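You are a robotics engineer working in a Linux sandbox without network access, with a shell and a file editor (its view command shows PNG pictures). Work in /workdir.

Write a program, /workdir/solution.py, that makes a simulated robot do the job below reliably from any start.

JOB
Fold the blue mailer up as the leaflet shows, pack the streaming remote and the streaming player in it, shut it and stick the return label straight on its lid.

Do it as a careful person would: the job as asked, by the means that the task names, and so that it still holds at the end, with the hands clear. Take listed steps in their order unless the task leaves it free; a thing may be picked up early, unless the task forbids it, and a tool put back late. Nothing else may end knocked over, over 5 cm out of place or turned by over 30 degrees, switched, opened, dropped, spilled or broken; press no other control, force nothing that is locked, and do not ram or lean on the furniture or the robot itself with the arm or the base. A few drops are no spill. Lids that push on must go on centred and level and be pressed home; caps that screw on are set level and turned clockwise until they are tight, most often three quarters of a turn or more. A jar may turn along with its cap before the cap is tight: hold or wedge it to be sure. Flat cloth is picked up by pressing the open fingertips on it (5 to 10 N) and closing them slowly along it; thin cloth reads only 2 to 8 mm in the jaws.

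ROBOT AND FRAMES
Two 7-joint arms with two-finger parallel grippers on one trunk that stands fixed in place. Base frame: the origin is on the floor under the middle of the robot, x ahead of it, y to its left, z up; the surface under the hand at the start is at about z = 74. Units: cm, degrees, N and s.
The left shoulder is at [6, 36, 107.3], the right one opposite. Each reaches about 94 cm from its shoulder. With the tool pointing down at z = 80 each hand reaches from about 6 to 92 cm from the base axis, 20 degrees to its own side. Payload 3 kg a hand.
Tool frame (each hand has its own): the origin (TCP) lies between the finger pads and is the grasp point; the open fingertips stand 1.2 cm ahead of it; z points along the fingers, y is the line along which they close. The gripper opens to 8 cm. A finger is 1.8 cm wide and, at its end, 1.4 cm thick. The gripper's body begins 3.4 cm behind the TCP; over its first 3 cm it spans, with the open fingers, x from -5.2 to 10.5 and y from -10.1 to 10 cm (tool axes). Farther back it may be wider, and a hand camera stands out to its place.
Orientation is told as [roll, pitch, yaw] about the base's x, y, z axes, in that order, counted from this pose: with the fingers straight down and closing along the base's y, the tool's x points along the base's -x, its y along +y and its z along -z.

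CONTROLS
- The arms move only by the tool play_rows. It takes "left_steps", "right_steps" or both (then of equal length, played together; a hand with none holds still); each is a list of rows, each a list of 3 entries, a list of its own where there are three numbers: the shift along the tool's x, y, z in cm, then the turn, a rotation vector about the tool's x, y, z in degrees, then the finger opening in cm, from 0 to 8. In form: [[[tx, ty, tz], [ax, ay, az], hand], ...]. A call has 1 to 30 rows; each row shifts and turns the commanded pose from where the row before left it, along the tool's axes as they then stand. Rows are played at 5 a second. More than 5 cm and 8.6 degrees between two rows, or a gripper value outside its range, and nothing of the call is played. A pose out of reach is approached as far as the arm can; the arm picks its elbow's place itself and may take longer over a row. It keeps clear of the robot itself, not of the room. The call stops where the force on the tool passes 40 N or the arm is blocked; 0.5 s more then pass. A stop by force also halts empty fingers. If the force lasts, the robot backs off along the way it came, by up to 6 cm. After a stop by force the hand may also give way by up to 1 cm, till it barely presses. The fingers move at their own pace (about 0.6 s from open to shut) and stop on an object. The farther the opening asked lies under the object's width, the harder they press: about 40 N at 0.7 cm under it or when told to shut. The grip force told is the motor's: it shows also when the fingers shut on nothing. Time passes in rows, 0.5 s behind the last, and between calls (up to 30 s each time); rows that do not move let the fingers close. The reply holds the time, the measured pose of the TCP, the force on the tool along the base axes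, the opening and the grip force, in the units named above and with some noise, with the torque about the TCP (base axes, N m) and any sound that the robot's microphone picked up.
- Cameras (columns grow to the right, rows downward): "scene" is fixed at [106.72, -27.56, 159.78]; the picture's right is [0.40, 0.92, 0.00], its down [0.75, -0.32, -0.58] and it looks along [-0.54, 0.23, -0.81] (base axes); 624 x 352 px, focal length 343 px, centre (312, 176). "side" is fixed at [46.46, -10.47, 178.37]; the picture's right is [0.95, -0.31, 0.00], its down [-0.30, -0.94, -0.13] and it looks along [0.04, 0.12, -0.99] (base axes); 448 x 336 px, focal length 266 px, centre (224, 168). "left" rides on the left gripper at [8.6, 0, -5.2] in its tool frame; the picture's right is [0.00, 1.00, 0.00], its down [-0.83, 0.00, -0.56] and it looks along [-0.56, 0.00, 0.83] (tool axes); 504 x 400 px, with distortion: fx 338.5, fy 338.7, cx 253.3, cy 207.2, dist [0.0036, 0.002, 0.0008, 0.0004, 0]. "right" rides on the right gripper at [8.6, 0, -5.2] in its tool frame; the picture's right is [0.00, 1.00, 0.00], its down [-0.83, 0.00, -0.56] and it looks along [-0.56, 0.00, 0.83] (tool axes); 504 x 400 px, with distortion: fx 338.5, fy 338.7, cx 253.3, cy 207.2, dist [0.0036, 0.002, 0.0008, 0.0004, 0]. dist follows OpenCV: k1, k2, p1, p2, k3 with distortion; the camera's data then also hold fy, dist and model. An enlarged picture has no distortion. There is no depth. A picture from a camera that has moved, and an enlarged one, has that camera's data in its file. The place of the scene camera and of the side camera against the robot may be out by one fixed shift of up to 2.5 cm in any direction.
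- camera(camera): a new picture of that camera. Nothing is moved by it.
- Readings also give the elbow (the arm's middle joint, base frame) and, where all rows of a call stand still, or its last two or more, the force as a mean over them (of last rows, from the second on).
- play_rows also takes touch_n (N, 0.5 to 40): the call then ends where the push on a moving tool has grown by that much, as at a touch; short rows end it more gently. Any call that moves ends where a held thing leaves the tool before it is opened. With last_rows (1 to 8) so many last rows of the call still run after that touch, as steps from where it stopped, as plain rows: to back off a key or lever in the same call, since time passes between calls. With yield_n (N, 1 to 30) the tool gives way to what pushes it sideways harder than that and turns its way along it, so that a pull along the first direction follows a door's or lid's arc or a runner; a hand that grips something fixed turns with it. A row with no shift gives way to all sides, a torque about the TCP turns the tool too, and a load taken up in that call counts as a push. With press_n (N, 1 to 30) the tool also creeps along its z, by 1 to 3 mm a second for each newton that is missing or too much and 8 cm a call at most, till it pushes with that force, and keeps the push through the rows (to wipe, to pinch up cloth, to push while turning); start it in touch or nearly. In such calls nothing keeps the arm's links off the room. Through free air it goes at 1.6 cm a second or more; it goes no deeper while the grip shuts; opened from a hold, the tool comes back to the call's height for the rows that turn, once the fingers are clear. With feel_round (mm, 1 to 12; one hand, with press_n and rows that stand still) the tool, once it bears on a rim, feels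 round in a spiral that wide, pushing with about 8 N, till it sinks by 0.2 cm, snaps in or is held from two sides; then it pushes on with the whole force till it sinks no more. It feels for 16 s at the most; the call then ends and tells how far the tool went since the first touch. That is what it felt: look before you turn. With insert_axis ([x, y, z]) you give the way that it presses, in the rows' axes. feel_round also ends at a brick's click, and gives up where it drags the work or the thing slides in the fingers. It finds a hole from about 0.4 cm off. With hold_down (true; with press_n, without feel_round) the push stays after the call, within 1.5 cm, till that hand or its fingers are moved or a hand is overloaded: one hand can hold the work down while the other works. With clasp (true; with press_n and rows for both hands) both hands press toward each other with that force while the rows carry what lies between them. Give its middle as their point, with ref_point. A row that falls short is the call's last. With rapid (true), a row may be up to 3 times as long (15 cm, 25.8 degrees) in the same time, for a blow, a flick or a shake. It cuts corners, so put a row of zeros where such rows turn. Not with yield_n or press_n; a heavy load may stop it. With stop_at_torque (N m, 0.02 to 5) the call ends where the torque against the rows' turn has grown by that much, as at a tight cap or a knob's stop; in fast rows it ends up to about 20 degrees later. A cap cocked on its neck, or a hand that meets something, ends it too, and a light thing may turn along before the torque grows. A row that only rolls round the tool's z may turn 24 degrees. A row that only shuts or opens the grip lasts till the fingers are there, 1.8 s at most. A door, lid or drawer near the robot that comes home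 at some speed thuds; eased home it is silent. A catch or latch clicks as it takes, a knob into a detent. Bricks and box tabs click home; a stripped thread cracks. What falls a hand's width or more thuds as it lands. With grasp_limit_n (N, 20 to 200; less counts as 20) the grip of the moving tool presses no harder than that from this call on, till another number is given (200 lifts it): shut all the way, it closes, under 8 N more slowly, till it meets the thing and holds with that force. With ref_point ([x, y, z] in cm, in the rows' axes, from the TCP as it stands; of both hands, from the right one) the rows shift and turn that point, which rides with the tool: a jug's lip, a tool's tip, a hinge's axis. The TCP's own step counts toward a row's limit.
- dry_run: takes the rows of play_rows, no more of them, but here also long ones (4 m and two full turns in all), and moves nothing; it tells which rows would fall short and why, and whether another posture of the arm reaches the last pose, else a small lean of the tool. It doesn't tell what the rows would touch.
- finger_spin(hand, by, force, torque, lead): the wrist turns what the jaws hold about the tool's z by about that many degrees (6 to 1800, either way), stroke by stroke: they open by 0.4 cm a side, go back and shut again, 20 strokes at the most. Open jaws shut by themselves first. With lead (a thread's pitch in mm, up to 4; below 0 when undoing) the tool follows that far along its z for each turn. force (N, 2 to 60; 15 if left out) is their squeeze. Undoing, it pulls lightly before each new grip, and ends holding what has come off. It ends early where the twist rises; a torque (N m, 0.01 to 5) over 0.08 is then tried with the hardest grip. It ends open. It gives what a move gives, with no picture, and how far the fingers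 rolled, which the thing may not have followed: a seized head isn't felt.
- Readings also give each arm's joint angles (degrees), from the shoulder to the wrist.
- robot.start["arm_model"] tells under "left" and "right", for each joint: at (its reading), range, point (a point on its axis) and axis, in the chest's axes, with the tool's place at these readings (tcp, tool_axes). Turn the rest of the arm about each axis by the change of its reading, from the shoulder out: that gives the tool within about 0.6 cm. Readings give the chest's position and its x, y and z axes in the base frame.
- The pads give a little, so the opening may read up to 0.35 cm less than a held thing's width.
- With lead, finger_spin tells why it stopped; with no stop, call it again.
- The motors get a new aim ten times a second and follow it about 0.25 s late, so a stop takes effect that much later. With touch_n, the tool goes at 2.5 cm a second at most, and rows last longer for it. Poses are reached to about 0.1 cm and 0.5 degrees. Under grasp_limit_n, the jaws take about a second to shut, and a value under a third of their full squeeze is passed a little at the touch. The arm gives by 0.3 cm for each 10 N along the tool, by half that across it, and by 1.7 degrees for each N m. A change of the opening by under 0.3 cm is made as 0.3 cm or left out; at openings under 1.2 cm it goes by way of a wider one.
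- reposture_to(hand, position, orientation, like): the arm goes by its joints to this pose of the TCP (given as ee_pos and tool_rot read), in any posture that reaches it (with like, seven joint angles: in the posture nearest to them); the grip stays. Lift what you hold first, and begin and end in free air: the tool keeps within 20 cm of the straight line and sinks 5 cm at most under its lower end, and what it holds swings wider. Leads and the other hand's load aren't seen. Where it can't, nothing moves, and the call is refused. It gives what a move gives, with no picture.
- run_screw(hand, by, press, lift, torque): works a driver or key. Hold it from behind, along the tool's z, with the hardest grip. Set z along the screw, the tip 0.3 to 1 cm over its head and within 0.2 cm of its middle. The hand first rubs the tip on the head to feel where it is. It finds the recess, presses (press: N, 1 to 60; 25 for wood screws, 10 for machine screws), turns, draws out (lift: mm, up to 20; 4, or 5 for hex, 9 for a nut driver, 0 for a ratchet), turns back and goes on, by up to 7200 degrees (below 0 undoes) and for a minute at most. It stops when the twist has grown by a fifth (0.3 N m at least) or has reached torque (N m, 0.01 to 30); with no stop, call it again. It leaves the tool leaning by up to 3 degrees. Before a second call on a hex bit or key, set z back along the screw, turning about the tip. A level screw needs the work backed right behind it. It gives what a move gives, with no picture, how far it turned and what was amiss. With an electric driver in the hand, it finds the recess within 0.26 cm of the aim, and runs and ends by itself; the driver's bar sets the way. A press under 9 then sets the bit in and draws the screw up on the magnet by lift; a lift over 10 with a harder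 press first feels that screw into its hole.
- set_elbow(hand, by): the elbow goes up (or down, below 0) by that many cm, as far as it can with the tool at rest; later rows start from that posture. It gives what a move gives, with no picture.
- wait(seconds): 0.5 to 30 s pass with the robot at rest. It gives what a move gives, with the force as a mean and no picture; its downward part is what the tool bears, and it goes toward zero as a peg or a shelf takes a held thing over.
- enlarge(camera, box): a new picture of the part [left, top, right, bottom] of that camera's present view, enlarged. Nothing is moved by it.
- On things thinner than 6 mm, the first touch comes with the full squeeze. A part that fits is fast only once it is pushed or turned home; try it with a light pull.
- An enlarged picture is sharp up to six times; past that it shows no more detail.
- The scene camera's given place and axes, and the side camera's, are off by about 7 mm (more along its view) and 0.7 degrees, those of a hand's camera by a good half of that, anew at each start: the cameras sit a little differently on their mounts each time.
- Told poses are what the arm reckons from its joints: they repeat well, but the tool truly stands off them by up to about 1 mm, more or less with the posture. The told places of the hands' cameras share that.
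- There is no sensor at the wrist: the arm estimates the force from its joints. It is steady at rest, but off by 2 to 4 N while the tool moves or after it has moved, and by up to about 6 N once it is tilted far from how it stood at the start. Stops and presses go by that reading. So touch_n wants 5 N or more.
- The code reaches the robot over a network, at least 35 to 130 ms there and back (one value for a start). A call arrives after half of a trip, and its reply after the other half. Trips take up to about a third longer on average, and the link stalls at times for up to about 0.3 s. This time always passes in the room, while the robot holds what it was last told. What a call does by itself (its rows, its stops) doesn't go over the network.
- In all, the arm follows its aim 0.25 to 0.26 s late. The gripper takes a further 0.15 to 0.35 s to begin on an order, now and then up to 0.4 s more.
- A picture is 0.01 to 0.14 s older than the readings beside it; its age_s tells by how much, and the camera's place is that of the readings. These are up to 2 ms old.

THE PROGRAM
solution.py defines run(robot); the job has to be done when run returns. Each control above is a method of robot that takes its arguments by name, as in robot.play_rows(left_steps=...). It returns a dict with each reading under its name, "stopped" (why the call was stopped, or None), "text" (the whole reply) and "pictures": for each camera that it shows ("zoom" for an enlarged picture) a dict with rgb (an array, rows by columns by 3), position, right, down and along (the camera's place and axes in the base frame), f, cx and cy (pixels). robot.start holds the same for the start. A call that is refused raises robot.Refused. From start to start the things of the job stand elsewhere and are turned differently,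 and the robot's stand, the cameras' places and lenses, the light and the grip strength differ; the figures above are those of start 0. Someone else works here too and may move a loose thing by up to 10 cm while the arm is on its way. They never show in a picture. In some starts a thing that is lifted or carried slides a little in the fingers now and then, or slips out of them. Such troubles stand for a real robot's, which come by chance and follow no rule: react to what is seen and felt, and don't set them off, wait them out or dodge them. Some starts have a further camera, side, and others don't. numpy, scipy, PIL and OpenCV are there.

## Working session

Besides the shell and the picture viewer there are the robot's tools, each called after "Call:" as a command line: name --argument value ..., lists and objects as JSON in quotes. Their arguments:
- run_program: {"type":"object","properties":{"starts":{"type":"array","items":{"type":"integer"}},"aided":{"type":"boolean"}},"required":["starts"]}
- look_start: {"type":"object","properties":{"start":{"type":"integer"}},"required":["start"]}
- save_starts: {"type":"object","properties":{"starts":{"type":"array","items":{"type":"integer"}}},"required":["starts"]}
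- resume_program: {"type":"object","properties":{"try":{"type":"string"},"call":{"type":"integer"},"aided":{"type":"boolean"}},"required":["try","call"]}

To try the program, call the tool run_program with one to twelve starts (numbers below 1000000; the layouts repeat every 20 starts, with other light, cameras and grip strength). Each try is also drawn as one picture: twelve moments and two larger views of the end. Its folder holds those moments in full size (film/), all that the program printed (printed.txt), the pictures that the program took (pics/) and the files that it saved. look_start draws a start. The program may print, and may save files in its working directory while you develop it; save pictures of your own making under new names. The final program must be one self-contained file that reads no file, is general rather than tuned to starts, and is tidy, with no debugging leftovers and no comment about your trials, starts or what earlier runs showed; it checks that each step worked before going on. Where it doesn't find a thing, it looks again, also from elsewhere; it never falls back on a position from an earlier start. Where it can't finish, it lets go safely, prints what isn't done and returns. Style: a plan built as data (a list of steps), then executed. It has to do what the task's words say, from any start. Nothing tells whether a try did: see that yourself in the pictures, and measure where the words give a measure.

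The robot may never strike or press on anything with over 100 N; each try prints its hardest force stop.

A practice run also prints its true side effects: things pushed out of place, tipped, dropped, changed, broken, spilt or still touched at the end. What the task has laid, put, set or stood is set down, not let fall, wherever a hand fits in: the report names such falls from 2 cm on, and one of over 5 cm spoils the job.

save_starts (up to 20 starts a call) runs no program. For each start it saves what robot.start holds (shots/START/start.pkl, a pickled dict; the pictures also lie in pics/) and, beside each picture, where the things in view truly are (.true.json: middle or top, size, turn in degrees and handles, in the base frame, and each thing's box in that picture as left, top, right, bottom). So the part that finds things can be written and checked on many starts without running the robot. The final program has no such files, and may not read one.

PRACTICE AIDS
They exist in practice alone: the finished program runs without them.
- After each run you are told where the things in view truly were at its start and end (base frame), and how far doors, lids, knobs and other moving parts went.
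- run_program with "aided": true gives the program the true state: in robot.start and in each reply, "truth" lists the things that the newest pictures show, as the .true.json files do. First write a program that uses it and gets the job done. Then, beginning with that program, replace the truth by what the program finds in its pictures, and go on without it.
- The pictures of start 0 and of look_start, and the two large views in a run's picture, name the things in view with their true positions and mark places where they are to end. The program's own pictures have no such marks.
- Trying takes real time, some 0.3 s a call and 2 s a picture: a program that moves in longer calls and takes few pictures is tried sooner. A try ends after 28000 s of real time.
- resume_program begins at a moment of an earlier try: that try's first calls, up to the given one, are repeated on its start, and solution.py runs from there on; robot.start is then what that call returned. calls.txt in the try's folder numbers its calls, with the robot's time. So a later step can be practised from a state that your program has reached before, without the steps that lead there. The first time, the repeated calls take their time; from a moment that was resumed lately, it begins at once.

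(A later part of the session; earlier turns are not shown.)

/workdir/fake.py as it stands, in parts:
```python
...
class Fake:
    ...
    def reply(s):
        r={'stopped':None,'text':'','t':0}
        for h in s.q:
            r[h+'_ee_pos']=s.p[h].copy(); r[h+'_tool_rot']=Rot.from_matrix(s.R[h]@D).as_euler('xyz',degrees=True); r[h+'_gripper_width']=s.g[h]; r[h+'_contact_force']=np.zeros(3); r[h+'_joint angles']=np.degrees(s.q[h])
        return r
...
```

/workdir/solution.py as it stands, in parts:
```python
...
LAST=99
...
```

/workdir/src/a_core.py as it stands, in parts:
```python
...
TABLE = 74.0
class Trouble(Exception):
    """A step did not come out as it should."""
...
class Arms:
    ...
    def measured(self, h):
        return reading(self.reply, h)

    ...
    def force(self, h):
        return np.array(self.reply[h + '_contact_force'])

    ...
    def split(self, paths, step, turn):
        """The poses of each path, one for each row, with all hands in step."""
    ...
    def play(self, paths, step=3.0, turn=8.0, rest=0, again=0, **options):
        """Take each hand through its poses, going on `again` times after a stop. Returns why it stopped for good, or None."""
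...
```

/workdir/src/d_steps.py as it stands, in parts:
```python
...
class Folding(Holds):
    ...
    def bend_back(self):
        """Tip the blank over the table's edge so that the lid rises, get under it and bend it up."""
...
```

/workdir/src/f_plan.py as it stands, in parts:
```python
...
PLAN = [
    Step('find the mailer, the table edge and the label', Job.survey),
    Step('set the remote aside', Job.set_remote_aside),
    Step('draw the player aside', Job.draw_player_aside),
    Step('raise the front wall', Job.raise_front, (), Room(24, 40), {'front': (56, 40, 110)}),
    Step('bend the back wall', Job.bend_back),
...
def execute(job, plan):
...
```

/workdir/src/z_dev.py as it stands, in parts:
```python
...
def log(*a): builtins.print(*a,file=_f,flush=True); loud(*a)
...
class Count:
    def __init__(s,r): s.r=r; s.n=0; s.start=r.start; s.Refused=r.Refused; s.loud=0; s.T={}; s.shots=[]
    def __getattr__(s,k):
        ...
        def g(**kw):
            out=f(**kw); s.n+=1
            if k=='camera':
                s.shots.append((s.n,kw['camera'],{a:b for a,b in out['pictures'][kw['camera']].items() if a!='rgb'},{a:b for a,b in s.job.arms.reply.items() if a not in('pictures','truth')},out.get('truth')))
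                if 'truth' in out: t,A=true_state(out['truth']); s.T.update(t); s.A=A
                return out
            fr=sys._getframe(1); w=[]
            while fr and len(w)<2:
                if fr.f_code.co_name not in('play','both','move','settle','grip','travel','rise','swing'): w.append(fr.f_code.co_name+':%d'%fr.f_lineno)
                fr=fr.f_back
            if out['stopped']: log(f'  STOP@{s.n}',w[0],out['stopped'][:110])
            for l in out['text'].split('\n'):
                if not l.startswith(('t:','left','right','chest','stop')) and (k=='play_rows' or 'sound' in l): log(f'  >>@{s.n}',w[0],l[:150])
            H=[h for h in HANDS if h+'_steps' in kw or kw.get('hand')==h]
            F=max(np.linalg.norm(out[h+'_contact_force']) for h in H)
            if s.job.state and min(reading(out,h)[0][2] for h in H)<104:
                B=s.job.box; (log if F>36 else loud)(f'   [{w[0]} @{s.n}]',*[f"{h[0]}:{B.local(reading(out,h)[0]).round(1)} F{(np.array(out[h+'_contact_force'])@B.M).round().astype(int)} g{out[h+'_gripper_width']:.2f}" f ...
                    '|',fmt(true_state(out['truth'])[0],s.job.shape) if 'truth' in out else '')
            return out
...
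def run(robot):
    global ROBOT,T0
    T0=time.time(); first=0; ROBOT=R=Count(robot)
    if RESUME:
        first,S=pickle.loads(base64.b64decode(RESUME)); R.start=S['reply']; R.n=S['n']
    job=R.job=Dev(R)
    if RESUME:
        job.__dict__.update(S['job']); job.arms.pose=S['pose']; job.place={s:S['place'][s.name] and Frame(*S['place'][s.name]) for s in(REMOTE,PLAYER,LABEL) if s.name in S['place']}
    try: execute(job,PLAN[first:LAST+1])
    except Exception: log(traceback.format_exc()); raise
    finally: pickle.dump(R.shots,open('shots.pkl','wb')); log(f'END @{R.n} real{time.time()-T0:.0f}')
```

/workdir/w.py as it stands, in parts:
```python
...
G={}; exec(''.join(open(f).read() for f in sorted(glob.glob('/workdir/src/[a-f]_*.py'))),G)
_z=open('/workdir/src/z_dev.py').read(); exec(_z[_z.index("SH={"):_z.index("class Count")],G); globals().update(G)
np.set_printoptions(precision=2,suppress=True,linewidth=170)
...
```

Call:
run_program --starts '[6,17]' --aided true

```text
start 6: the program ran to its end; ended at 695 s after 309 calls; force stops 8, the hardest at 58 N; side effects: none; picture: runs/080_start6/film.png
truly, at the start (base frame, cm): blue mailer middle [59.4, -23.2, 74.1], turned -102.0 degrees; streaming remote middle [57.5, 18.6, 74.8], turned 78.0 degrees; blue mailer inside top [59.8, -23.3, 74.3], turned -102.0 degrees; streaming player middle [75.7, 21.1, 74.8], turned -93.0 degrees; return label middle [65.6, -50.1, 81.5], turned -75.0 degrees; blue mailer right wall top middle [56.1, -38.4, 74.1], turned to 0.0 degrees (shut 90.0, open 0.0); blue mailer right inner wall middle [55.4, -41.5, 74.1], turned to 0.0 degrees (shut 90.0, open 0.0); blue mailer right outer wall middle [56.8, -35.2, 74.1], turned to -0.0 degrees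 (shut 90.0, open 0.0); blue mailer right back ear middle [65.0, -36.0, 74.1], turned to 0.0 degrees (shut 90.0, open 0.0); blue mailer right front ear middle [49.0, -32.5, 74.1], turned to -0.0 degrees (shut 90.0, open 0.0); label feeder middle [69.5, -49.1, 77.7], turned -75.0 degrees; blue mailer right lid wing middle [73.4, -36.8, 74.1], turned to 0.0 degrees (shut 90.0, open 0.0); blue mailer back wall middle [67.6, -25.0, 74.1], turned to -0.0 degrees (shut 90.0, open 0.0); blue mailer front wall middle [51.3, -21.4, 74.1], turned to 0.0 degrees (shut 90.0, open 0.0); blue mailer left front ear middle [53.8, -10.3, 74.1], turned to -0.0 degrees (shut 90.0, open 0.0); blue mailer left inner wall middle [63.5, -4.8, 74.1], turned to 0.0 degrees (shut 90.0, open 0.0)
truly, at the end (base frame, cm): blue mailer middle [59.5, 1.7, 74.2], turned -85.0 degrees; streaming remote middle [52.5, 43.3, 74.8], turned 0.0 degrees; blue mailer inside top [59.9, 1.8, 74.3], turned -85.0 degrees; streaming player middle [64.0, 44.1, 74.8], turned -93.0 degrees; return label middle [65.6, -50.1, 81.5], turned -75.0 degrees; blue mailer left lid wing middle [68.5, 13.0, 84.4], turned to 0.2 degrees (shut 90.0, open 0.0); label feeder middle [69.5, -49.1, 77.7], turned -75.0 degrees; blue mailer left inner wall middle [57.7, 20.5, 74.2], turned to 0.1 degrees (shut 90.0, open 0.0); blue mailer left front ear middle [52.5, 12.5, 76.9], turned to -10.1 degrees (shut 90.0, open 0.0); blue mailer left wall top middle [58.0, 17.3, 74.2], turned to -0.1 degrees (shut 90.0, open 0.0); blue mailer right inner wall middle [61.3, -17.0, 74.2], turned to 0.0 degrees (shut 90.0, open 0.0); blue mailer right front ear middle [54.6, -10.1, 76.9], turned to -10.1 degrees (shut 90.0, open 0.0); blue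 mailer left back ear middle [65.1, 13.7, 76.6], turned to -1.2 degrees (shut 90.0, open 0.0); blue mailer left outer wall middle [58.4, 14.0, 74.2], turned to 0.0 degrees (shut 90.0, open 0.0); blue mailer right lid wing middle [70.4, -7.6, 84.4], turned to 0.0 degrees (shut 90.0, open 0.0); blue mailer tuck flap middle [72.1, 2.9, 91.6], turned to 1.2 degrees (shut 90.0, open 0.0)
truly, parts that move: blue mailer right wall top turns from 90 (shut) to 0 (open) degrees: 0 at the start, 0 to 0.1 on the way, -0 at the end; blue mailer right inner wall turns from 90 (shut) to 0 (open) degrees: 0 at the start, 0 to 0.1 on the way, 0 at the end; blue mailer right outer wall turns from 90 (shut) to 0 (open) degrees: -0 at the start, -0 to 0.9 on the way, -0 at the end; blue mailer right back ear turns from 90 (shut) to 0 (open) degrees: 0 at the start, -1.3 to 0 on the way, -1.2 at the end; blue mailer right front ear turns from 90 (shut) to 0 (open) degrees: -0 at the start, -22.5 to -0 on the way, -10.1 at the end; blue mailer right lid wing turns from 90 (shut) to 0 (open) degrees: 0 at the start, 0 to 0 on the way, 0 at the end; blue mailer back wall turns from 90 (shut) to 0 (open) degrees: -0 at the start, -0.4 to 137.2 on the way, 62.8 at the end; blue mailer front wall turns from 90 (shut) to 0 (open) degrees: 0 at the start, 0 to 145.6 on the way, 86.2 at the end
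bend the back wall: stopped in row 3 (left hand): the force on the tool passed its limit at 40 N (the readings are from after the stop); the commanded pose is now the measured one
bend the back wall: stopped in row 12 (left hand): the force on the tool passed its limit at 40 N (the readings are from after the stop); the commanded pose is now the measured one
raise the back wall: out of reach, approached as far as the arm can: row 15 (row 15: the arm is stretched; short by 0.3 cm and 1.0 degrees)
raise the back wall: out of reach, approached as far as the arm can: row 15 (row 15: the arm is stretched; short by 0.4 cm and 1.0 degrees)
crease the front wall: stopped in row 2 (right hand): the force on the tool passed its limit at 47 N (the readings are from after the stop); the commanded pose is now the measured one
crease the front wall: stopped in row 2 (right hand): the force on the tool passed its limit at 56 N (the readings are from after the stop); the commanded pose is now the measured one
crease the front wall: stopped in row 2 (right hand): the force on the tool passed its limit at 58 N (the readings are from after the stop); the commanded pose is now the measured one
Not done: crease the front wall; fold the left ears in; fold the right ears in; raise the right side wall; raise the left side wall; roll the right inner wall in and lock it; roll the left inner wall in and lock it; fold the left wing in; fold the right wing in; fold the tuck flap in; pack the remote; pack the player; bring the lid over; tuck the lid in; press the lid home; lay the label on the lid; press the label on

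start 17: the program ran to its end; ended at 252 s after 119 calls; force stops 3, the hardest at 64 N; side effects: none; picture: runs/080_start17/film.png
truly, at the start (base frame, cm): blue mailer middle [43.7, -13.6, 74.2], turned -36.0 degrees; streaming remote middle [38.3, 25.6, 74.8], turned -79.0 degrees; blue mailer inside top [43.9, -13.2, 74.3], turned -36.0 degrees; streaming player middle [52.9, 30.4, 74.8], turned 9.0 degrees; return label middle [42.5, -34.2, 81.5], turned -107.0 degrees; label feeder middle [46.4, -35.4, 77.7], turned -107.0 degrees; blue mailer right front ear middle [48.1, -26.9, 74.2], turned to -0.0 degrees (shut 90.0, open 0.0); blue mailer left lid wing middle [44.9, 6.0, 74.2], turned to 0.0 degrees (shut 90.0, open 0.0); blue mailer right outer wall middle [53.7, -20.7, 74.2], turned to -0.0 degrees (shut 90.0, open 0.0); blue mailer tuck flap middle [57.8, 6.3, 74.1], turned to 0.0 degrees (shut 90.0, open 0.0); blue mailer right wall top middle [56.4, -22.6, 74.2], turned to 0.0 degrees (shut 90.0, open 0.0); blue mailer right inner wall middle [59.0, -24.5, 74.2], turned to 0.0 degrees (shut 90.0, open 0.0); blue mailer front wall middle [38.8, -20.3, 74.2], turned to 0.0 degrees (shut 90.0, open 0.0); blue mailer lid middle [53.3, -0.1, 74.2], turned to 0.0 degrees (shut 90.0, open 0.0); blue mailer right back ear middle [57.7, -13.5, 74.2], turned to -0.0 degrees (shut 90.0, open 0.0); blue mailer left back ear middle [39.2, -0.3, 74.2], turned to 0.0 degrees (shut 90.0, open 0.0)
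truly, at the end (base frame, cm): blue mailer middle [35.4, 5.0, 74.2], turned -87.0 degrees; streaming remote middle [37.4, 52.9, 74.8], turned 0.0 degrees; blue mailer inside top [35.8, 5.0, 74.3], turned -87.0 degrees; streaming player middle [44.0, 43.9, 74.8], turned 9.0 degrees; return label middle [42.5, -34.2, 81.5], turned -107.0 degrees; bottom letter boxes door middle [59.7, -65.6, 107.0], turned to 0.0 degrees (shut 0.0, open 105.0); label feeder middle [46.4, -35.4, 77.7], turned -107.0 degrees; teal t-shirt middle [67.9, 48.3, 78.1], its own corners (two of the hem, then the upper outer ends) [[74.4, 48.3, 74.6], [68.3, 48.1, 74.6], [64.5, 57.7, 74.6], [73.0, 40.2, 74.6]], the middle of its top edge [60.4, 51.2, 75.1], 18% lying open; network plug middle [61.6, -48.8, 74.6], turned 90.0 degrees; network plug middle [61.6, -53.2, 74.6], turned 90.0 degrees; blue mailer left inner wall middle [34.5, 23.8, 74.2], turned to 0.3 degrees (shut 90.0, open 0.0); blue mailer left lid wing middle [51.5, 16.2, 74.2], turned to -0.0 degrees (shut 90.0, open 0.0); blue mailer left back ear middle [43.1, 16.8, 74.2], turned to -0.0 degrees (shut 90.0, open 0.0); blue mailer left wall top middle [34.7, 20.6, 74.2], turned to 0.2 degrees (shut 90.0, open 0.0)
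truly, parts that move: blue mailer right front ear turns from 90 (shut) to 0 (open) degrees: -0 at the start, -0.2 to -0 on the way, -0.2 at the end; blue mailer left lid wing turns from 90 (shut) to 0 (open) degrees: 0 at the start, 0 to 0 on the way, -0 at the end; blue mailer right outer wall turns from 90 (shut) to 0 (open) degrees: -0 at the start, -0 to -0 on the way, 0 at the end; blue mailer tuck flap turns from 90 (shut) to 0 (open) degrees: 0 at the start, 0 to 0 on the way, 0 at the end; blue mailer right wall top turns from 90 (shut) to 0 (open) degrees: 0 at the start, 0 to 0 on the way, -0 at the end; blue mailer right inner wall turns from 90 (shut) to 0 (open) degrees: 0 at the start, 0 to 0 on the way, -0 at the end; blue mailer front wall turns from 90 (shut) to 0 (open) degrees: 0 at the start, 0 to 36.8 on the way, 15.4 at the end; blue mailer lid turns from 90 (shut) to 0 (open) degrees: 0 at the start, 0 to 0 on the way, -0 at the end
raise the front wall: stopped in row 4 (left hand): the force on the tool passed its limit at 40 N (the readings are from after the stop); the commanded pose is now the measured one
raise the front wall: stopped in row 3 (left hand): the force on the tool passed its limit at 40 N (the readings are from after the stop); the commanded pose is now the measured one
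raise the front wall: stopped in row 4 (left hand): the force on the tool passed its limit at 64 N (the readings are from after the stop); the commanded pose is now the measured one
Not done: raise the front wall; bend the back wall; raise the back wall; crease the front wall; fold the left ears in; fold the right ears in; raise the right side wall; raise the left side wall; roll the right inner wall in and lock it; roll the left inner wall in and lock it; fold the left wing in; fold the right wing in; fold the tuck flap in; pack the remote; pack the player; bring the lid over; tuck the lid in; press the lid home; lay the label on the lid; press the label on
```

```bash
cd /workdir; ./lg 3
```

```text
/workdir/runs/080_start17
== 3 raise the front wall @64 t118 real121
  look@79 m0 (31.75 3.01 6.4)  | err (-0.05 -0.09 0.4) 
  STOP@83 drag:751 stopped in row 4 (left hand): the force on the tool passed its limit at 40 N (the readings are from after the 
PRINT raise the front wall: stopped in row 4 (left hand): the force on the tool passed its limit at 40 N (the readings are from after the stop); the commanded pose is now the measured one
  look@93 m0 (31.99 3.09 5.2) F=2 | err (-0.11 -0.01 0.2) 
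== 3 raise the front wall @93 t190 real223
  STOP@97 drag:751 stopped in row 3 (left hand): the force on the tool passed its limit at 40 N (the readings are from after the 
PRINT raise the front wall: stopped in row 3 (left hand): the force on the tool passed its limit at 40 N (the readings are from after the stop); the commanded pose is now the measured one
  look@107 m0 (32.35 3.14 3.5) F=1 | err (-0.15 -0.06 0.5) 
== 3 raise the front wall @107 t219 real251
  STOP@115 raise_front:804 stopped in row 4 (left hand): the force on the tool passed its limit at 64 N (the readings are from after the 
PRINT raise the front wall: stopped in row 4 (left hand): the force on the tool passed its limit at 64 N (the readings are from after the stop); the commanded pose is now the measured one
END @119 real290
/workdir/runs/080_start6
== 3 raise the front wall @65 t124 real123
  look@79 m0 (54.12 -3.46 -0.5)  | err (0.02 -0.16 0.5) 
  look@92 m0 (52.04 -3.48 0.3)  | err (0.04 -0.08 0.3) 
  look@106 m0 (52.64 -3.52 0.3) F=59 | err (0.04 -0.12 0.3) 
== 4 bend the back wall @106 t220 real253
  look@110 m0 (48.01 -3.63 -5.5)  | err (0.01 -0.09 0.1) 
  look@112 m0 (46.48 -3.68 -8.7)  | err (-0.00 -0.08 -0.1) 
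  STOP@117 bend_back:832 stopped in row 3 (left hand): the force on the tool passed its limit at 40 N (the readings are from after the 
PRINT bend the back wall: stopped in row 3 (left hand): the force on the tool passed its limit at 40 N (the readings are from after the stop); the commanded pose is now the measured one
  look@127 m0 (45.25 -3.39 -9.2) F=51 | err (0.05 -0.09 -0.2) 
== 4 bend the back wall @127 t266 real318
  look@131 m0 (46.11 -3.51 -9.6) F=51 | err (0.03 -0.11 0.0) 
  look@133 m0 (46.46 -3.54 -9.3) F=51 | err (0.02 -0.14 0.3) 
  STOP@137 bend_back:830 stopped in row 12 (left hand): the force on the tool passed its limit at 40 N (the readings are from after the
PRINT bend the back wall: stopped in row 12 (left hand): the force on the tool passed its limit at 40 N (the readings are from after the stop); the commanded pose is now the measured one
  look@147 m0 (45.77 -3.10 -9.5) F=51 | err (0.07 -0.10 0.5) 
== 4 bend the back wall @147 t308 real371
  look@151 m0 (46.18 -3.20 -9.3) F=51 | err (-0.01 -0.12 -0.1) 
  look@161 m0 (46.12 -3.15 -9.8) F=51 B=13 lid=7 | err (0.01 -0.15 0.0) 
  look@163 m0 (46.93 -3.15 -9.4) F=51 B=12 lid=6 | err (0.03 -0.15 -0.1) 
  look@165 m0 (47.36 -3.18 -9.3) F=51 B=11 lid=7 | err (0.04 -0.18 0.1) 
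  look@171 m9 (47.36 -3.11 -9.2) F=64 lid=5 LO=5 LFE=9 | err (-0.14 -0.11 -0.2) LFE+9 tilt12
== 5 raise the back wall @171 t358 real443
  look@175 m0 (47.35 -3.11 -9.3) F=51 B=10 lid=6 | err (0.05 -0.11 0.2) 
PRINT raise the back wall: out of reach, approached as far as the arm can: row 15 (row 15: the arm is stretched; short by 0.3 cm and 1.0 degrees)
  look@186 m7 (47.38 -3.07 -9.0) F=63 B=-1 lid=6 LO=4 LFE=9 RFE=11 | err (-0.02 -0.07 -0.0) LFE+9 RFE+11 tilt11
== 5 raise the back wall @186 t392 real479
  look@190 m0 (47.35 -3.05 -9.2) F=51 B=10 lid=6 | err (0.08 -0.09 -0.3) 
PRINT raise the back wall: out of reach, approached as far as the arm can: row 15 (row 15: the arm is stretched; short by 0.4 cm and 1.0 degrees)
  look@201 m8 (47.39 -3.00 -9.3) F=63 B=-0 lid=6 LO=5 LFE=11 RFE=5 | err (-0.01 -0.10 -0.3) LFE+11 RFE+5 tilt11
== 5 raise the back wall @201 t423 real514
  look@205 m0 (47.37 -2.98 -9.6) F=51 B=10 lid=6 tuck=4 | err (0.03 -0.08 0.0) 
  look@221 m0 (47.32 -2.99 -9.7) F=52 B=70 lid=9 | err (0.02 -0.09 0.3) 
== 6 crease the front wall @221 t478 real585
  look@234 m2 (55.47 0.13 0.0) B=65 | err (0.07 -0.07 0.0) 
  STOP@240 crease_front:863 stopped in row 18 (right hand): the force on the tool passed its limit at 44 N (the readings are from after th
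  STOP@241 crease_front:864 stopped in row 2 (right hand): the force on the tool passed its limit at 47 N (the readings are from after the
PRINT crease the front wall: stopped in row 2 (right hand): the force on the tool passed its limit at 47 N (the readings are from after the stop); the commanded pose is now the measured one
  look@251 m6 (60.15 1.68 5.3) F=83 B=66 LFE=-4 RFE=-0 | err (0.05 -0.12 0.3) RFE+6 
== 6 crease the front wall @251 t553 real666
  look@264 m2 (55.12 0.06 0.4) F=83 B=62 LFE=-7 RFE=-6 | err (0.12 -0.14 0.4) 
  STOP@270 crease_front:863 stopped in row 17 (right hand): the force on the tool passed its limit at 46 N (the readings are from after th
  STOP@271 crease_front:864 stopped in row 2 (right hand): the force on the tool passed its limit at 56 N (the readings are from after the
PRINT crease the front wall: stopped in row 2 (right hand): the force on the tool passed its limit at 56 N (the readings are from after the stop); the commanded pose is now the measured one
  look@281 m3 (59.60 1.92 6.3) F=85 B=64 LI=4 LFE=2 RFE=-1 | err (0.10 -0.08 0.3) LI+4 LFE+11 RFE+9 
== 6 crease the front wall @281 t624 real745
  look@294 m3 (55.06 -0.01 0.1) F=86 B=61 LT=-4 LI=4 | err (0.06 -0.11 0.1) LT-4 LI+4 LFE+9 RFE+7 
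  STOP@300 crease_front:863 stopped in row 18 (right hand): the force on the tool passed its limit at 41 N (the readings are from after th
  STOP@301 crease_front:864 stopped in row 2 (right hand): the force on the tool passed its limit at 58 N (the readings are from after the
PRINT crease the front wall: stopped in row 2 (right hand): the force on the tool passed its limit at 58 N (the readings are from after the stop); the commanded pose is now the measured one
END @309 real821
```

```bash
cd /workdir; ./lo 080_start17 3 170 | head -60; ./lo 080_start6 4 170 | head -24; ./lo 080_start6 6 170 | head -24
```

```text
== 3 raise the front wall @64 t118 real121
   [drag:746 @65] l:[-0.3 17.6  1.7] F[0 0 1] g0.00 | (43.68 -13.58 54.4) 
   [drag:746 @66] r:[ 0.1 -8.4  1.5] F[1 0 0] g0.00 | (43.69 -13.58 54.3) 
   [drag:747 @67] l:[ 0.  17.4  0.3] F[1 3 7] g0.00 r:[ 0.1 -8.3  0.3] F[-2  1  9] g0.00 | (43.69 -13.58 54.3) 
   [drag:751 @68] l:[ 8.7 28.1  0.3] F[-2 -3 10] g0.00 r:[8.7 2.4 0.3] F[-3 -5  9] g0.00 | (40.20 -1.43 53.5) 
   [drag:751 @69] l:[18.4 32.5  0.3] F[-7  6 22] g0.00 r:[ 3.8 11.2  0.3] F[ 1 -6  7] g0.00 | (34.18 2.60 22.8) 
   [drag:751 @70] l:[21.5 30.9  0.3] F[-2  9 21] g0.00 r:[ 0.8 15.6  0.3] F[ 0 -6 10] g0.00 | (31.86 3.04 6.6) 
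   [drag:752 @71] l:[21.7 30.5  3. ] F[ 0  0 -1] g0.00 r:[ 0.7 15.8  3.1] F[ 1  1 -2] g0.00 | (31.82 3.08 6.2) 
   [park:181 @72] l:[-0.6 18.7 15. ] F[0 0 0] g0.00 | (31.82 3.08 6.2) 
   [park:181 @75] r:[-1.  -6.9 15. ] F[ 1  1 -1] g0.00 | (31.82 3.08 6.2) 
  look@79 m0 (31.75 3.01 6.4)  | err (-0.05 -0.09 0.4) 
   [drag:746 @80] l:[ 0.1 17.4  1.5] F[0 0 0] g0.00 | (31.82 3.08 6.2) 
   [drag:746 @81] r:[ 0.  -8.4  1.4] F[-1  1  0] g0.00 | (31.82 3.07 6.2) 
   [drag:747 @82] l:[ 0.  17.5  0.3] F[ 0 -3 15] g0.00 r:[-0.  -8.2  0.3] F[-2  0 10] g0.00 | (31.82 3.10 6.2) 
  STOP@83 drag:751 stopped in row 4 (left hand): the force on the tool passed its limit at 40 N (the readings are from after the 
   [drag:751 @83] l:[ 0.5 17.5  0.3] F[-3 -1  7] g0.97 r:[-0.  -8.2  0.3] F[ 0 -1  2] g0.00 | (32.05 3.10 5.2) 
PRINT raise the front wall: stopped in row 4 (left hand): the force on the tool passed its limit at 40 N (the readings are from after the stop); the commanded pose is now
   [let_go:1249 @84] l:[ 0.5 17.6  5.3] F[1 0 0] g3.43 | (32.10 3.12 4.9) 
   [let_go:1249 @85] r:[ 0.  -8.2  5.3] F[0 1 0] g2.50 | (32.10 3.11 4.8) 
   [park:181 @86] l:[ 0.5 17.5 15. ] F[ 1  0 -1] g3.43 | (32.10 3.12 4.9) 
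   [park:181 @89] r:[-0.  -8.2 14.9] F[ 1  2 -1] g2.50 | (32.10 3.12 4.9) 
  look@93 m0 (31.99 3.09 5.2) F=2 | err (-0.11 -0.01 0.2) 
== 3 raise the front wall @93 t190 real223
   [drag:746 @94] l:[-0.  17.5  1.6] F[1 0 0] g0.00 | (32.10 3.12 4.9) 
   [drag:746 @95] r:[ 0.1 -8.2  1.5] F[0 0 0] g0.00 | (32.10 3.11 4.8) 
   [drag:747 @96] l:[ 0.  17.5  0.3] F[-2  1 14] g0.00 r:[ 0.  -8.2  0.3] F[-1 -1  9] g0.00 | (32.10 3.11 4.8) 
  STOP@97 drag:751 stopped in row 3 (left hand): the force on the tool passed its limit at 40 N (the readings are from after the 
   [drag:751 @97] l:[ 0.2 17.4  0.4] F[0 1 0] g1.01 r:[ 0.  -8.2  0.3] F[-1  1  1] g0.00 | (32.22 3.10 4.3) 
PRINT raise the front wall: stopped in row 3 (left hand): the force on the tool passed its limit at 40 N (the readings are from after the stop); the commanded pose is now
   [let_go:1249 @98] l:[ 0.2 17.5  5.3] F[ 1 -1  0] g3.47 | (32.52 3.20 3.3) 
   [let_go:1249 @99] r:[ 0.1 -8.3  5.3] F[ 1  1 -1] g2.50 | (32.48 3.20 3.4) 
   [park:181 @100] l:[ 0.2 17.5 14.9] F[0 1 0] g3.47 | (32.48 3.20 3.3) 
   [park:181 @103] r:[ 0.  -8.3 14.9] F[ 1  0 -2] g2.50 | (32.48 3.20 3.3) 
  look@107 m0 (32.35 3.14 3.5) F=1 | err (-0.15 -0.06 0.5) 
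== 3 raise the front wall @107 t219 real251
   [raise_front:798 @108] l:[-8.9  3.3  4.8] F[ 1 -1  1] g8.00 | (32.48 3.20 3.3) 
   [raise_front:799 @109] l:[-7.3  3.2 -0.5] F[ 1 -1  0] g8.00 | (32.48 3.20 3.3) 
   [raise_front:800 @110] l:[-7.3  3.2 -0.9] F[-1  3 12] g8.00 | (32.48 3.20 3.3) 
   [raise_front:801 @111] l:[-6.9  3.2 -0.8] F[-1  1 13] g7.22 | (32.48 3.20 3.3) 
   [raise_front:803 @112] l:[-6.4  4.1  0. ] F[-2  0 10] g5.89 | (32.72 3.90 2.1) F=19
   [raise_front:803 @113] l:[-5.5  4.7  0.1] F[-3  0 10] g3.78 | (33.50 4.40 1.9) F=30
   [raise_front:803 @114] l:[-4.8  4.7  0.6] F[-9  2 23] g2.30 | (34.52 4.70 3.3) F=37
  STOP@115 raise_front:804 stopped in row 4 (left hand): the force on the tool passed its limit at 64 N (the readings are from after the 
   [raise_front:804 @115] l:[-4.7  4.8  0.5] F[-1 -1  4] g2.61 | (34.72 4.82 3.5) F=34
PRINT raise the front wall: stopped in row 4 (left hand): the force on the tool passed its limit at 64 N (the readings are from after the stop); the commanded pose is now
   [let_go:1249 @116] l:[-5.2  4.9  5.3] F[ 0 -1  0] g5.11 | (34.74 4.90 3.3) tilt9 F=17
   [park:181 @117] l:[-5.2  4.9 14.9] F[ 0 -1  0] g5.11 | (35.42 5.00 2.9) F=15
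PRINT Not done: raise the front wall; bend the back wall; raise the back wall; crease the front wall; fold the left ears in; fold the right ears in; raise the right side 
END @119 real290
== 4 bend the back wall @106 t220 real253
   [bend_back:822 @107] l:[0.1 4.1 1.3] F[2 1 1] g5.96 | (52.58 -3.44 0.4) 
   [bend_back:823 @108] l:[0.1 4.  0.3] F[ 1  0 10] g5.96 | (52.92 -3.46 0.4) 
   [draw_floor:812 @109] l:[-5.2  4.   0.3] F[4 2 9] g5.94 | (48.00 -3.54 -5.6) 
  look@110 m0 (48.01 -3.63 -5.5)  | err (0.01 -0.09 0.1) 
   [draw_floor:812 @111] l:[-2.2  3.9  0.3] F[5 0 8] g5.96 | (46.48 -3.60 -8.6) 
  look@112 m0 (46.48 -3.68 -8.7)  | err (-0.00 -0.08 -0.1) 
   [bend_back:826 @113] l:[-1.1  4.   0.4] F[ 2  1 11] g5.96 | (46.30 -3.58 -8.8) tilt12 
   [bend_back:828 @114] r:[28.7 -4.1  1. ] F[0 0 1] g0.00 | (46.30 -3.58 -8.8) tilt12 
   [bend_back:829 @115] r:[26.5 -3.9  3. ] F[ 1 -1  1] g0.00 | (46.30 -3.58 -8.8) tilt12 
   [bend_back:830 @116] l:[-1.1  4.   0.3] F[-1  2  9] g5.96 | (46.28 -3.60 -9.3) B=8 lid=6
  STOP@117 bend_back:832 stopped in row 3 (left hand): the force on the tool passed its limit at 40 N (the readings are from after the 
   [bend_back:832 @117] r:[26.3 -4.1  3.2] F[ 0 -2  1] g0.00 | (46.08 -3.50 -9.6) tilt2 B=6 lid=6
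PRINT bend the back wall: stopped in row 3 (left hand): the force on the tool passed its limit at 40 N (the readings are from after the stop); the commanded pose is now t
   [let_go:1249 @118] l:[-1.2  4.   5.3] F[ 2 -1  0] g8.00 | (45.44 -3.34 -10.2) tilt6 F=51
   [let_go:1249 @119] r:[28. -4.  8.] F[ 1 -2  0] g2.50 | (45.22 -3.28 -9.2) F=51
   [park:181 @120] l:[-1.2  4.  14.9] F[2 0 0] g8.00 | (45.24 -3.28 -9.0) F=51
   [park:181 @123] r:[28. -4. 15.] F[-1  0  0] g2.50 | (45.22 -3.28 -9.2) 
  look@127 m0 (45.25 -3.39 -9.2) F=51 | err (0.05 -0.09 -0.2) 
== 4 bend the back wall @127 t266 real318
   [bend_back:822 @128] l:[-0.1  4.   1.5] F[2 0 0] g6.16 | (45.22 -3.28 -9.2) F=51
   [bend_back:823 @129] l:[0.  4.  0.3] F[-1  0  9] g6.12 | (45.28 -3.28 -9.2) F=51
   [draw_floor:812 @130] l:[1.1 4.1 0.3] F[-3 -1 13] g6.14 | (46.08 -3.40 -9.6) F=51
  look@131 m0 (46.11 -3.51 -9.6) F=51 | err (0.03 -0.11 0.0) 
== 6 crease the front wall @221 t478 real585
   [pinch:697 @222] l:[-7.7  3.1  7.3] F[1 1 2] g5.00 | (47.30 -2.90 -9.8) F=51
   [pinch:698 @223] l:[-6.5  3.1  3.1] F[1 0 2] g5.00 | (47.30 -2.90 -9.8) F=51
   [pinch:699 @224] l:[-6.5  3.1  3.2] F[1 1 2] g1.20 | (48.60 -3.20 -10.5) B=69
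   [pinch:700 @225] l:[-6.6  3.   3.3] F[0 0 5] g0.28 | (47.30 -2.80 -9.4) tilt8 F=80 B=66
   [pinch_front:716 @226] l:[-6.5  3.1  3.9] F[1 1 1] g0.28 | (47.40 -2.72 -9.2) tilt1 F=73 B=66
   [slide:760 @227] l:[0.1 6.2 3.9] F[2 1 3] g0.28 | (55.00 0.24 0.6) tilt1 F=73 B=66
   [unpinch:706 @228] l:[-6.6  3.1  3.9] F[1 0 0] g4.98 | (55.40 0.20 0.0) B=66
   [unpinch:707 @229] l:[-8.   3.1  8.5] F[1 0 2] g4.98 | (55.40 0.20 0.0) B=66
   [park:181 @230] l:[-8.   3.  27.4] F[1 2 1] g4.98 | (55.41 0.19 0.0) B=66
  look@234 m2 (55.47 0.13 0.0) B=65 | err (0.07 -0.07 0.0) 
   [hold_down:680 @235] l:[ 0.1 17.6  2.2] F[3 0 0] g7.00 | (55.41 0.19 0.0) B=66
   [hold_down:681 @236] l:[-0.  17.6  0.7] F[3 1 0] g7.00 | (55.41 0.19 0.0) B=66
   [hold_down:682 @237] l:[-0.  17.6  0.6] F[-3  1 19] g7.00 | (55.41 0.19 0.0) B=66
   [crease_front:862 @238] r:[-10.6  -4.2   2.9] F[ 1 -2  1] g0.00 | (55.40 0.20 0.0) B=66
   [crease_front:863 @239] r:[-3.9 -3.9  4.6] F[ 0 -2  1] g0.00 | (55.60 0.22 0.6) F=118 B=66
  STOP@240 crease_front:863 stopped in row 18 (right hand): the force on the tool passed its limit at 44 N (the readings are from after th
   [crease_front:863 @240] r:[-1.4 -3.5  3.1] F[0 1 6] g0.20 | (56.50 0.30 1.9) F=143 B=66 LFE=-17 RFE=-17
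  STOP@241 crease_front:864 stopped in row 2 (right hand): the force on the tool passed its limit at 47 N (the readings are from after the
   [crease_front:864 @241] r:[-1.1 -3.5  3.1] F[ 1 -3  8] g0.00 | (56.80 0.34 2.5) F=144 B=66 LFE=-18 RFE=-18
PRINT crease the front wall: stopped in row 2 (right hand): the force on the tool passed its limit at 47 N (the readings are from after the stop); the commanded pose is n
   [let_go:1249 @242] l:[ 0.3 19.3  5.2] F[ 2 -1  1] g8.00 | (56.80 0.34 2.5) F=144 B=66 LFE=-18 RFE=-18
   [let_go:1249 @243] r:[-1.2 -3.4  7.7] F[ 0 -1  0] g2.50 | (60.06 1.80 5.3) F=83 B=66 LFE=-6 RFE=-6
   [park:181 @244] l:[ 0.3 19.3 27.3] F[ 4 -1  0] g8.00 | (60.06 1.80 5.3) F=83 B=66 LFE=-6 RFE=-6
```

View /workdir/runs/080_start17/film.png

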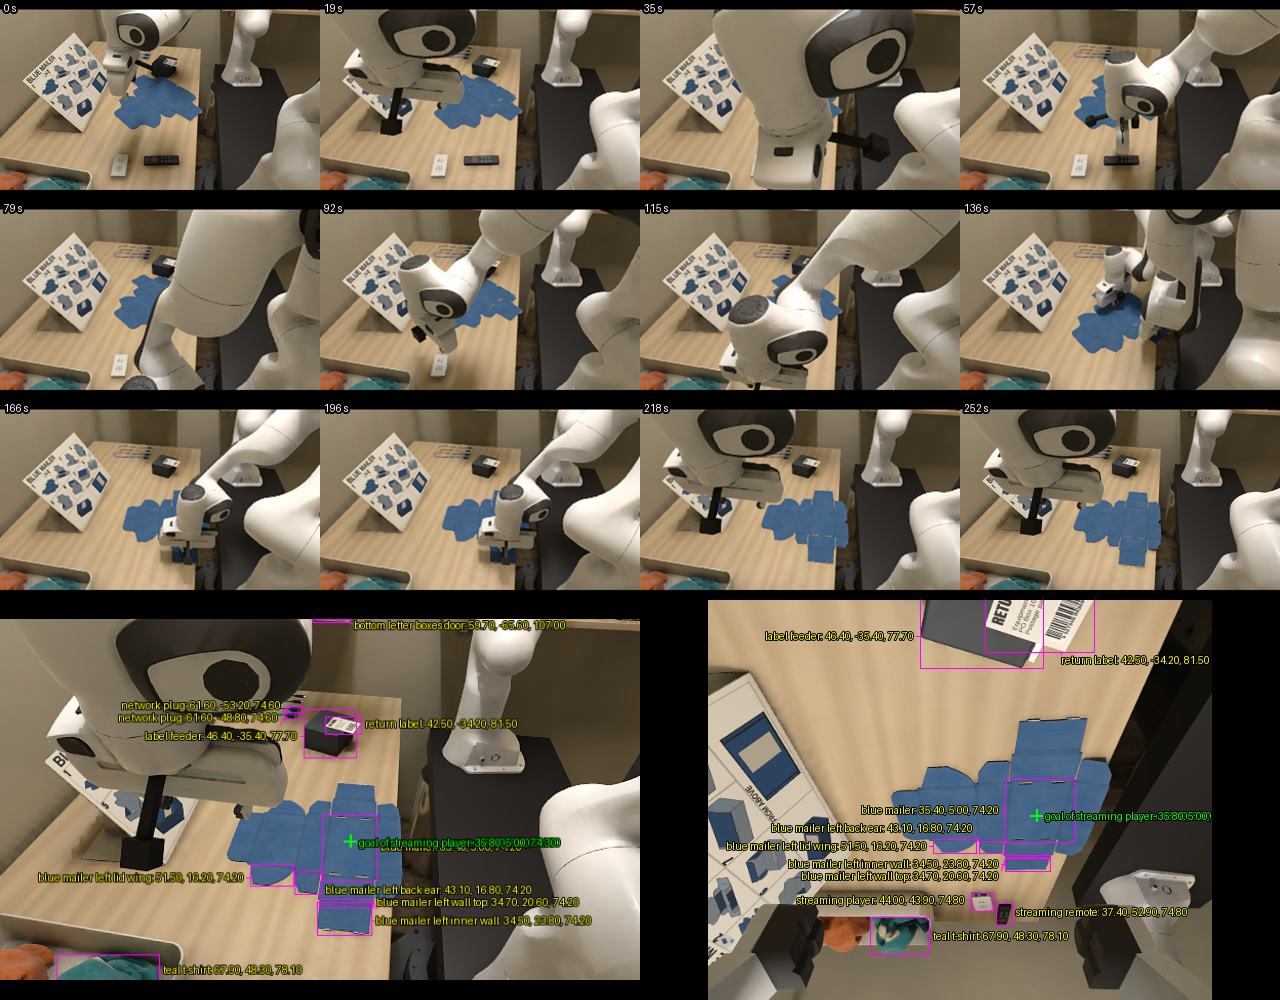

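```bash
cd /workdir; ls runs/080_start17; sed -n '108,115p' runs/080_start17/calls.txt | cut -c1-300; cat kin.py | head -70; cat fake.py
```

```text
calls.txt
film
film.png
log.txt
loud.txt
pics
printed.txt
shots.pkl
snap.pkl
solution.py
108 224.3 s play_rows
109 226.9 s play_rows
110 228.8 s play_rows
111 230.2 s play_rows
112 235.0 s play_rows
113 238.1 s play_rows
114 240.8 s play_rows
115 242.1 s play_rows
"offline Panda model: reach and arm-to-arm clearance"
import numpy as np
from scipy.spatial.transform import Rotation as Rot
DH=[(0,33.3,0),(0,0,-90),(0,31.6,90),(8.25,0,90),(-8.25,38.4,-90),(0,0,90),(8.8,0,90)]
LO=np.radians([-164,-99,-164,-174,-164,1,-164]); HI=np.radians([164,99,164,-6,164,213,164])
LIM={'right':(LO,HI),'left':(LO+np.radians([0]*6+[90]),HI+np.radians([0]*6+[90]))}
BASE={'left':np.array([6,36,74.]),'right':np.array([6,-36,74.])}
HOME=np.radians([0,-10,0,-140,0,130,45])
def fk(h,q):
    T=np.eye(4); T[:3,3]=BASE[h]; out=[]
    for (a,d,al),t in zip(DH,q):
        ca,sa=np.cos(np.radians(al)),np.sin(np.radians(al)); c,s=np.cos(t),np.sin(t)
        T=T@np.array([[c,-s,0,a],[s*ca,c*ca,-sa,-d*sa],[s*sa,c*sa,ca,d*ca],[0,0,0,1]]); out.append(T)
    E=np.eye(4); E[:3,:3]=Rot.from_euler('z',135,degrees=True).as_matrix(); E[2,3]=21.9
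    return out+[T@E]          # last frame: fingertip
def ik(h,p,R,q,it=60):
    q=q.copy(); LO,HI=LIM[h]
    for _ in range(it):
        F=fk(h,q); e=np.r_[p-F[-1][:3,3],20*Rot.from_matrix(R@F[-1][:3,:3].T).as_rotvec()]
        J=np.array([np.r_[np.cross(T[:3,2],F[-1][:3,3]-T[:3,3]),20*T[:3,2]] for T in F[:7]]).T
        Ji=J.T@np.linalg.inv(J@J.T+1.0*np.eye(6)); n=np.linalg.norm(e)
        mid=(HOME-q)*np.array([.3,.3,1,.3,.6,.3,.05])
        lim=np.maximum(0,LO+.25-q)-np.maximum(0,q-HI+.25)
        dq=Ji@(e*min(1,6/max(n,1e-9)))+(np.eye(7)-Ji@J)@(.15*mid+.8*lim)
        q=np.clip(q+dq,LO,HI)
        if n<.02 and np.abs(dq).max()<2e-3: break
    return q,n
CAPS=[(0,(0,0,-33.3),(0,0,-5),7),(1,(0,0,-6),(0,0,6),6.5),(2,(0,0,-22),(0,0,-7),6.5),(2,(0,0,-7),(8.25,4,0),6),(3,(0,0,-6),(0,0,6),6.5),(3,(0,0,4),(-8.25,8,0),6),(4,(0,0,-31),(0,0,-21),6),
 (4,(0,6,-20),(0,9,-6),3.5),(4,(0,6,0),(0,8,0),5),(5,(0,0,-1),(0,0,1),5),(5,(8.8,-1,0),(8.8,4,0),4.6),(6,(0,0,5),(0,0,7),4.5),(6,(0,0,8),(4.5,4.5,8),2.5),
 (7,(0,-7.5,-9),(0,7.5,-9),3),(7,(0,-8,-6.7),(0,8,-6.7),2.2),(7,(9.3,0,-8.2),(3,0,-11),1.8),(7,(-3.6,0,-7),(-3.6,0,-9),2)]
NAMES='base sh up up2 elb elb2 fore fore2 bulge w5 w6 w7 knob hand1 hand2 cam box'.split()
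def caps(h,q):
    F=fk(h,q); t=np.linspace(0,1,6)[:,None]
    return np.array([(np.array(a)*(1-t)+np.array(b)*t)@F[i][:3,:3].T+F[i][:3,3] for i,a,b,r in CAPS])
RAD=np.array([c[3] for c in CAPS])
def gap(ql,qr):
    A,B=caps('left',ql),caps('right',qr)
    D=np.linalg.norm(A[:,None,:,None]-B[None,:,None,:],axis=-1).min((2,3))-RAD[:,None]-RAD[None]
    i,j=np.unravel_index(D.argmin(),D.shape); return D[i,j],NAMES[i]+'/'+NAMES[j]
def own(h,q):
    A=caps(h,q); D=np.linalg.norm(A[:2,None,:,None]-A[None,8:,None,:],axis=-1).min((2,3))-RAD[:2,None]-RAD[None,8:]
    return D.min()
def margin(q,h):
    LO,HI=LIM[h]
    m=np.degrees(np.minimum(q-LO,HI-q)); return m.min(),m.argmin()+1
def reach(h,p,R,yaw):
    "from home, by way of an upright hand with this yaw"
    LO,HI=LIM[h]; q=HOME.copy(); q[6]=np.clip(np.radians(45-yaw)+np.arctan2(p[1]-BASE[h][1],p[0]-6),LO[6],HI[6]); q[0]=np.arctan2(p[1]-BASE[h][1],p[0]-6)
    return ik(h,p,R,q,200)
if __name__=='__main__':
    print(fk('left',np.radians([1.93,-14.77,-2.42,-145.77,-.82,131,45]))[-1].round(2))
    print(fk('right',np.radians([21.1,-6.2,5.4,-130.4,.7,124.2,71]))[-1].round(2))
"plays rows through the offline arm model; reports reach, joint margins, arm gap, table clearance"
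import numpy as np, kin
from scipy.spatial.transform import Rotation as Rot
D=np.diag([-1.,1,-1])
class Fake:
    Refused=RuntimeError
    def __init__(s,verbose=True):
        s.q={};s.p={};s.R={};s.g={}; s.tag=''; s.stats={}; s.verbose=verbose
        for h,y in (('left',44),('right',-44)):
            s.q[h],_=kin.reach(h,np.array([46,y,104.]),D,0); s.p[h]=np.array([46,y,105.2]); s.R[h]=D; s.g[h]=8.
        s.start=s.reply()
    def reply(s):
        r={'stopped':None,'text':'','t':0}
        for h in s.q:
            r[h+'_ee_pos']=s.p[h].copy(); r[h+'_tool_rot']=Rot.from_matrix(s.R[h]@D).as_euler('xyz',degrees=True); r[h+'_gripper_width']=s.g[h]; r[h+'_contact_force']=np.zeros(3); r[h+'_joint angles']=np.degrees(s.q[h])
        return r
    def play_rows(s,**kw):
        H=[h for h in s.q if h+'_steps' in kw]
        for k in range(len(kw[H[0]+'_steps'])):
            st=s.stats.setdefault(s.tag,dict(gap=(99,''),err=0,margin=(99,''),own=99,low=(99,'')))
            for h in H:
                t,a,g=kw[h+'_steps'][k]; assert np.linalg.norm(t)<=5 and np.linalg.norm(a)<=8.6 and 0<=g<=8,(t,a,g)
                s.p[h]=s.p[h]+s.R[h]@t; s.R[h]=s.R[h]@Rot.from_rotvec(a,degrees=True).as_matrix(); s.g[h]=g
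                s.q[h],e=kin.ik(h,s.p[h]+1.2*s.R[h][:,2],s.R[h],s.q[h],4)
                F=kin.fk(h,s.q[h])[-1]; e=np.linalg.norm(F[:3,3]-s.p[h]-1.2*s.R[h][:,2])+np.degrees(Rot.from_matrix(F[:3,:3].T@s.R[h]).magnitude())/5
                m=kin.margin(s.q[h],h); st['err']=max(st['err'],e); st['margin']=min(st['margin'],(m[0],h[0]+str(m[1]))); st['own']=min(st['own'],kin.own(h,s.q[h]))
                z=kin.caps(h,s.q[h])[3:,:,2].min(1)-kin.RAD[3:]-74; st['low']=min(st['low'],(z.min(),kin.NAMES[3+z.argmin()]))
            st['gap']=min(st['gap'],kin.gap(s.q['left'],s.q['right']))
        return s.reply()
    def reposture_to(s,hand,position,orientation,like):
        h=hand; s.p[h]=np.array(position); s.R[h]=Rot.from_euler('xyz',orientation,degrees=True).as_matrix()@D
        x,y,z,w=Rot.from_matrix(s.R[h]@D).as_quat(); m=-105*(1 if h=='left' else -1); yaw=(np.degrees(2*np.arctan2(z,w))-m+180)%360-180+m
        s.q[h],_=kin.reach(h,s.p[h]+1.2*s.R[h][:,2],s.R[h],yaw); return s.reply()
    def wait(s,**k): return s.reply()
    def report(s,only_bad=False):
        for t,a in s.stats.items():
            bad=a["gap"][0]<4 or a['err']>.3 or a['margin'][0]<4 or a['own']<3
            if bad or not only_bad: print(f"{'!!' if bad else '  '}{t:16s} gap{a['gap'][0]:5.1f} {a['gap'][1]:12s} err{a['err']:4.1f} margin{a['margin'][0]:4.0f} {a['margin'][1]} own{a['own']:4.0f} low{a['low'][0]:5.1f} {a['low'][1]}")
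        s.stats={}
def load(files=('a_core.py','d_steps.py')):
    G={}; exec(''.join(open('/workdir/src/'+f).read() for f in files),G)
    G["Job"].zoom=G["Job"].st=G['Job'].truth=lambda *a,**k:None
    return G
```

```bash
cd /workdir; python3 - <<'E'
def sub(f,a,b):
    s=open(f).read(); assert s.count(a)==1,(f,a); open(f,'w').write(s.replace(a,b))
f='src/z_dev.py'
sub(f,"            fr=sys._getframe(1); w=[]\n","            s.calls[s.n]=(k,kw,{a:b for a,b in out.items() if a!='pictures'})\n            fr=sys._getframe(1); w=[]\n")
sub(f,"s.shots=[]","s.shots=[]; s.calls={}")
sub(f,"finally: pickle.dump(R.shots","finally: pickle.dump(R.calls,open('calls.pkl','wb')); pickle.dump(R.shots")
sub(f,"    try: execute(job,PLAN[first:LAST+1])","    try: EXP(job) if 'EXP' in globals() else execute(job,PLAN[first:LAST+1])")
sub('mk',"    s+=open('/workdir/src/z_dev.py').read()+","    s+=open('/workdir/src/z_dev.py').read()+(open(o['exp']).read() if 'exp' in o else '')+")
sub('mk',"; res=base64","; S['job'].setdefault('end',60); res=base64")
E
cat > e.py <<'E'
def EXP(job):
    arms=job.arms; play=arms.play
    def one(paths,**o):
        fr=sys._getframe(1); names=[]
        while fr: names.append(fr.f_code.co_name); fr=fr.f_back
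        if 'bend_back' in names[:3] and job.robot.n>=115:
            P=arms.split(paths,o.get('step',3),8)
            for k in range(min(13,len(list(P.values())[0]))):
                r=play({h:P[h][k] for h in P}); log(k,r,*[(arms.measured(h)[0].round(2),arms.force(h),np.array(arms.reply[h+'_joint angles']).round()) for h in ['left']],arms.force('right'))
            if job.robot.n>135: raise Trouble('end')
            return None
        return play(paths,**o)
    arms.play=one
    try: job.clear=TABLE+13; job.bend_back()
    except Trouble: pass
E
./mk from=080_start6:4 exp=e.py
```

```text
resume 080_start6 call 106
```

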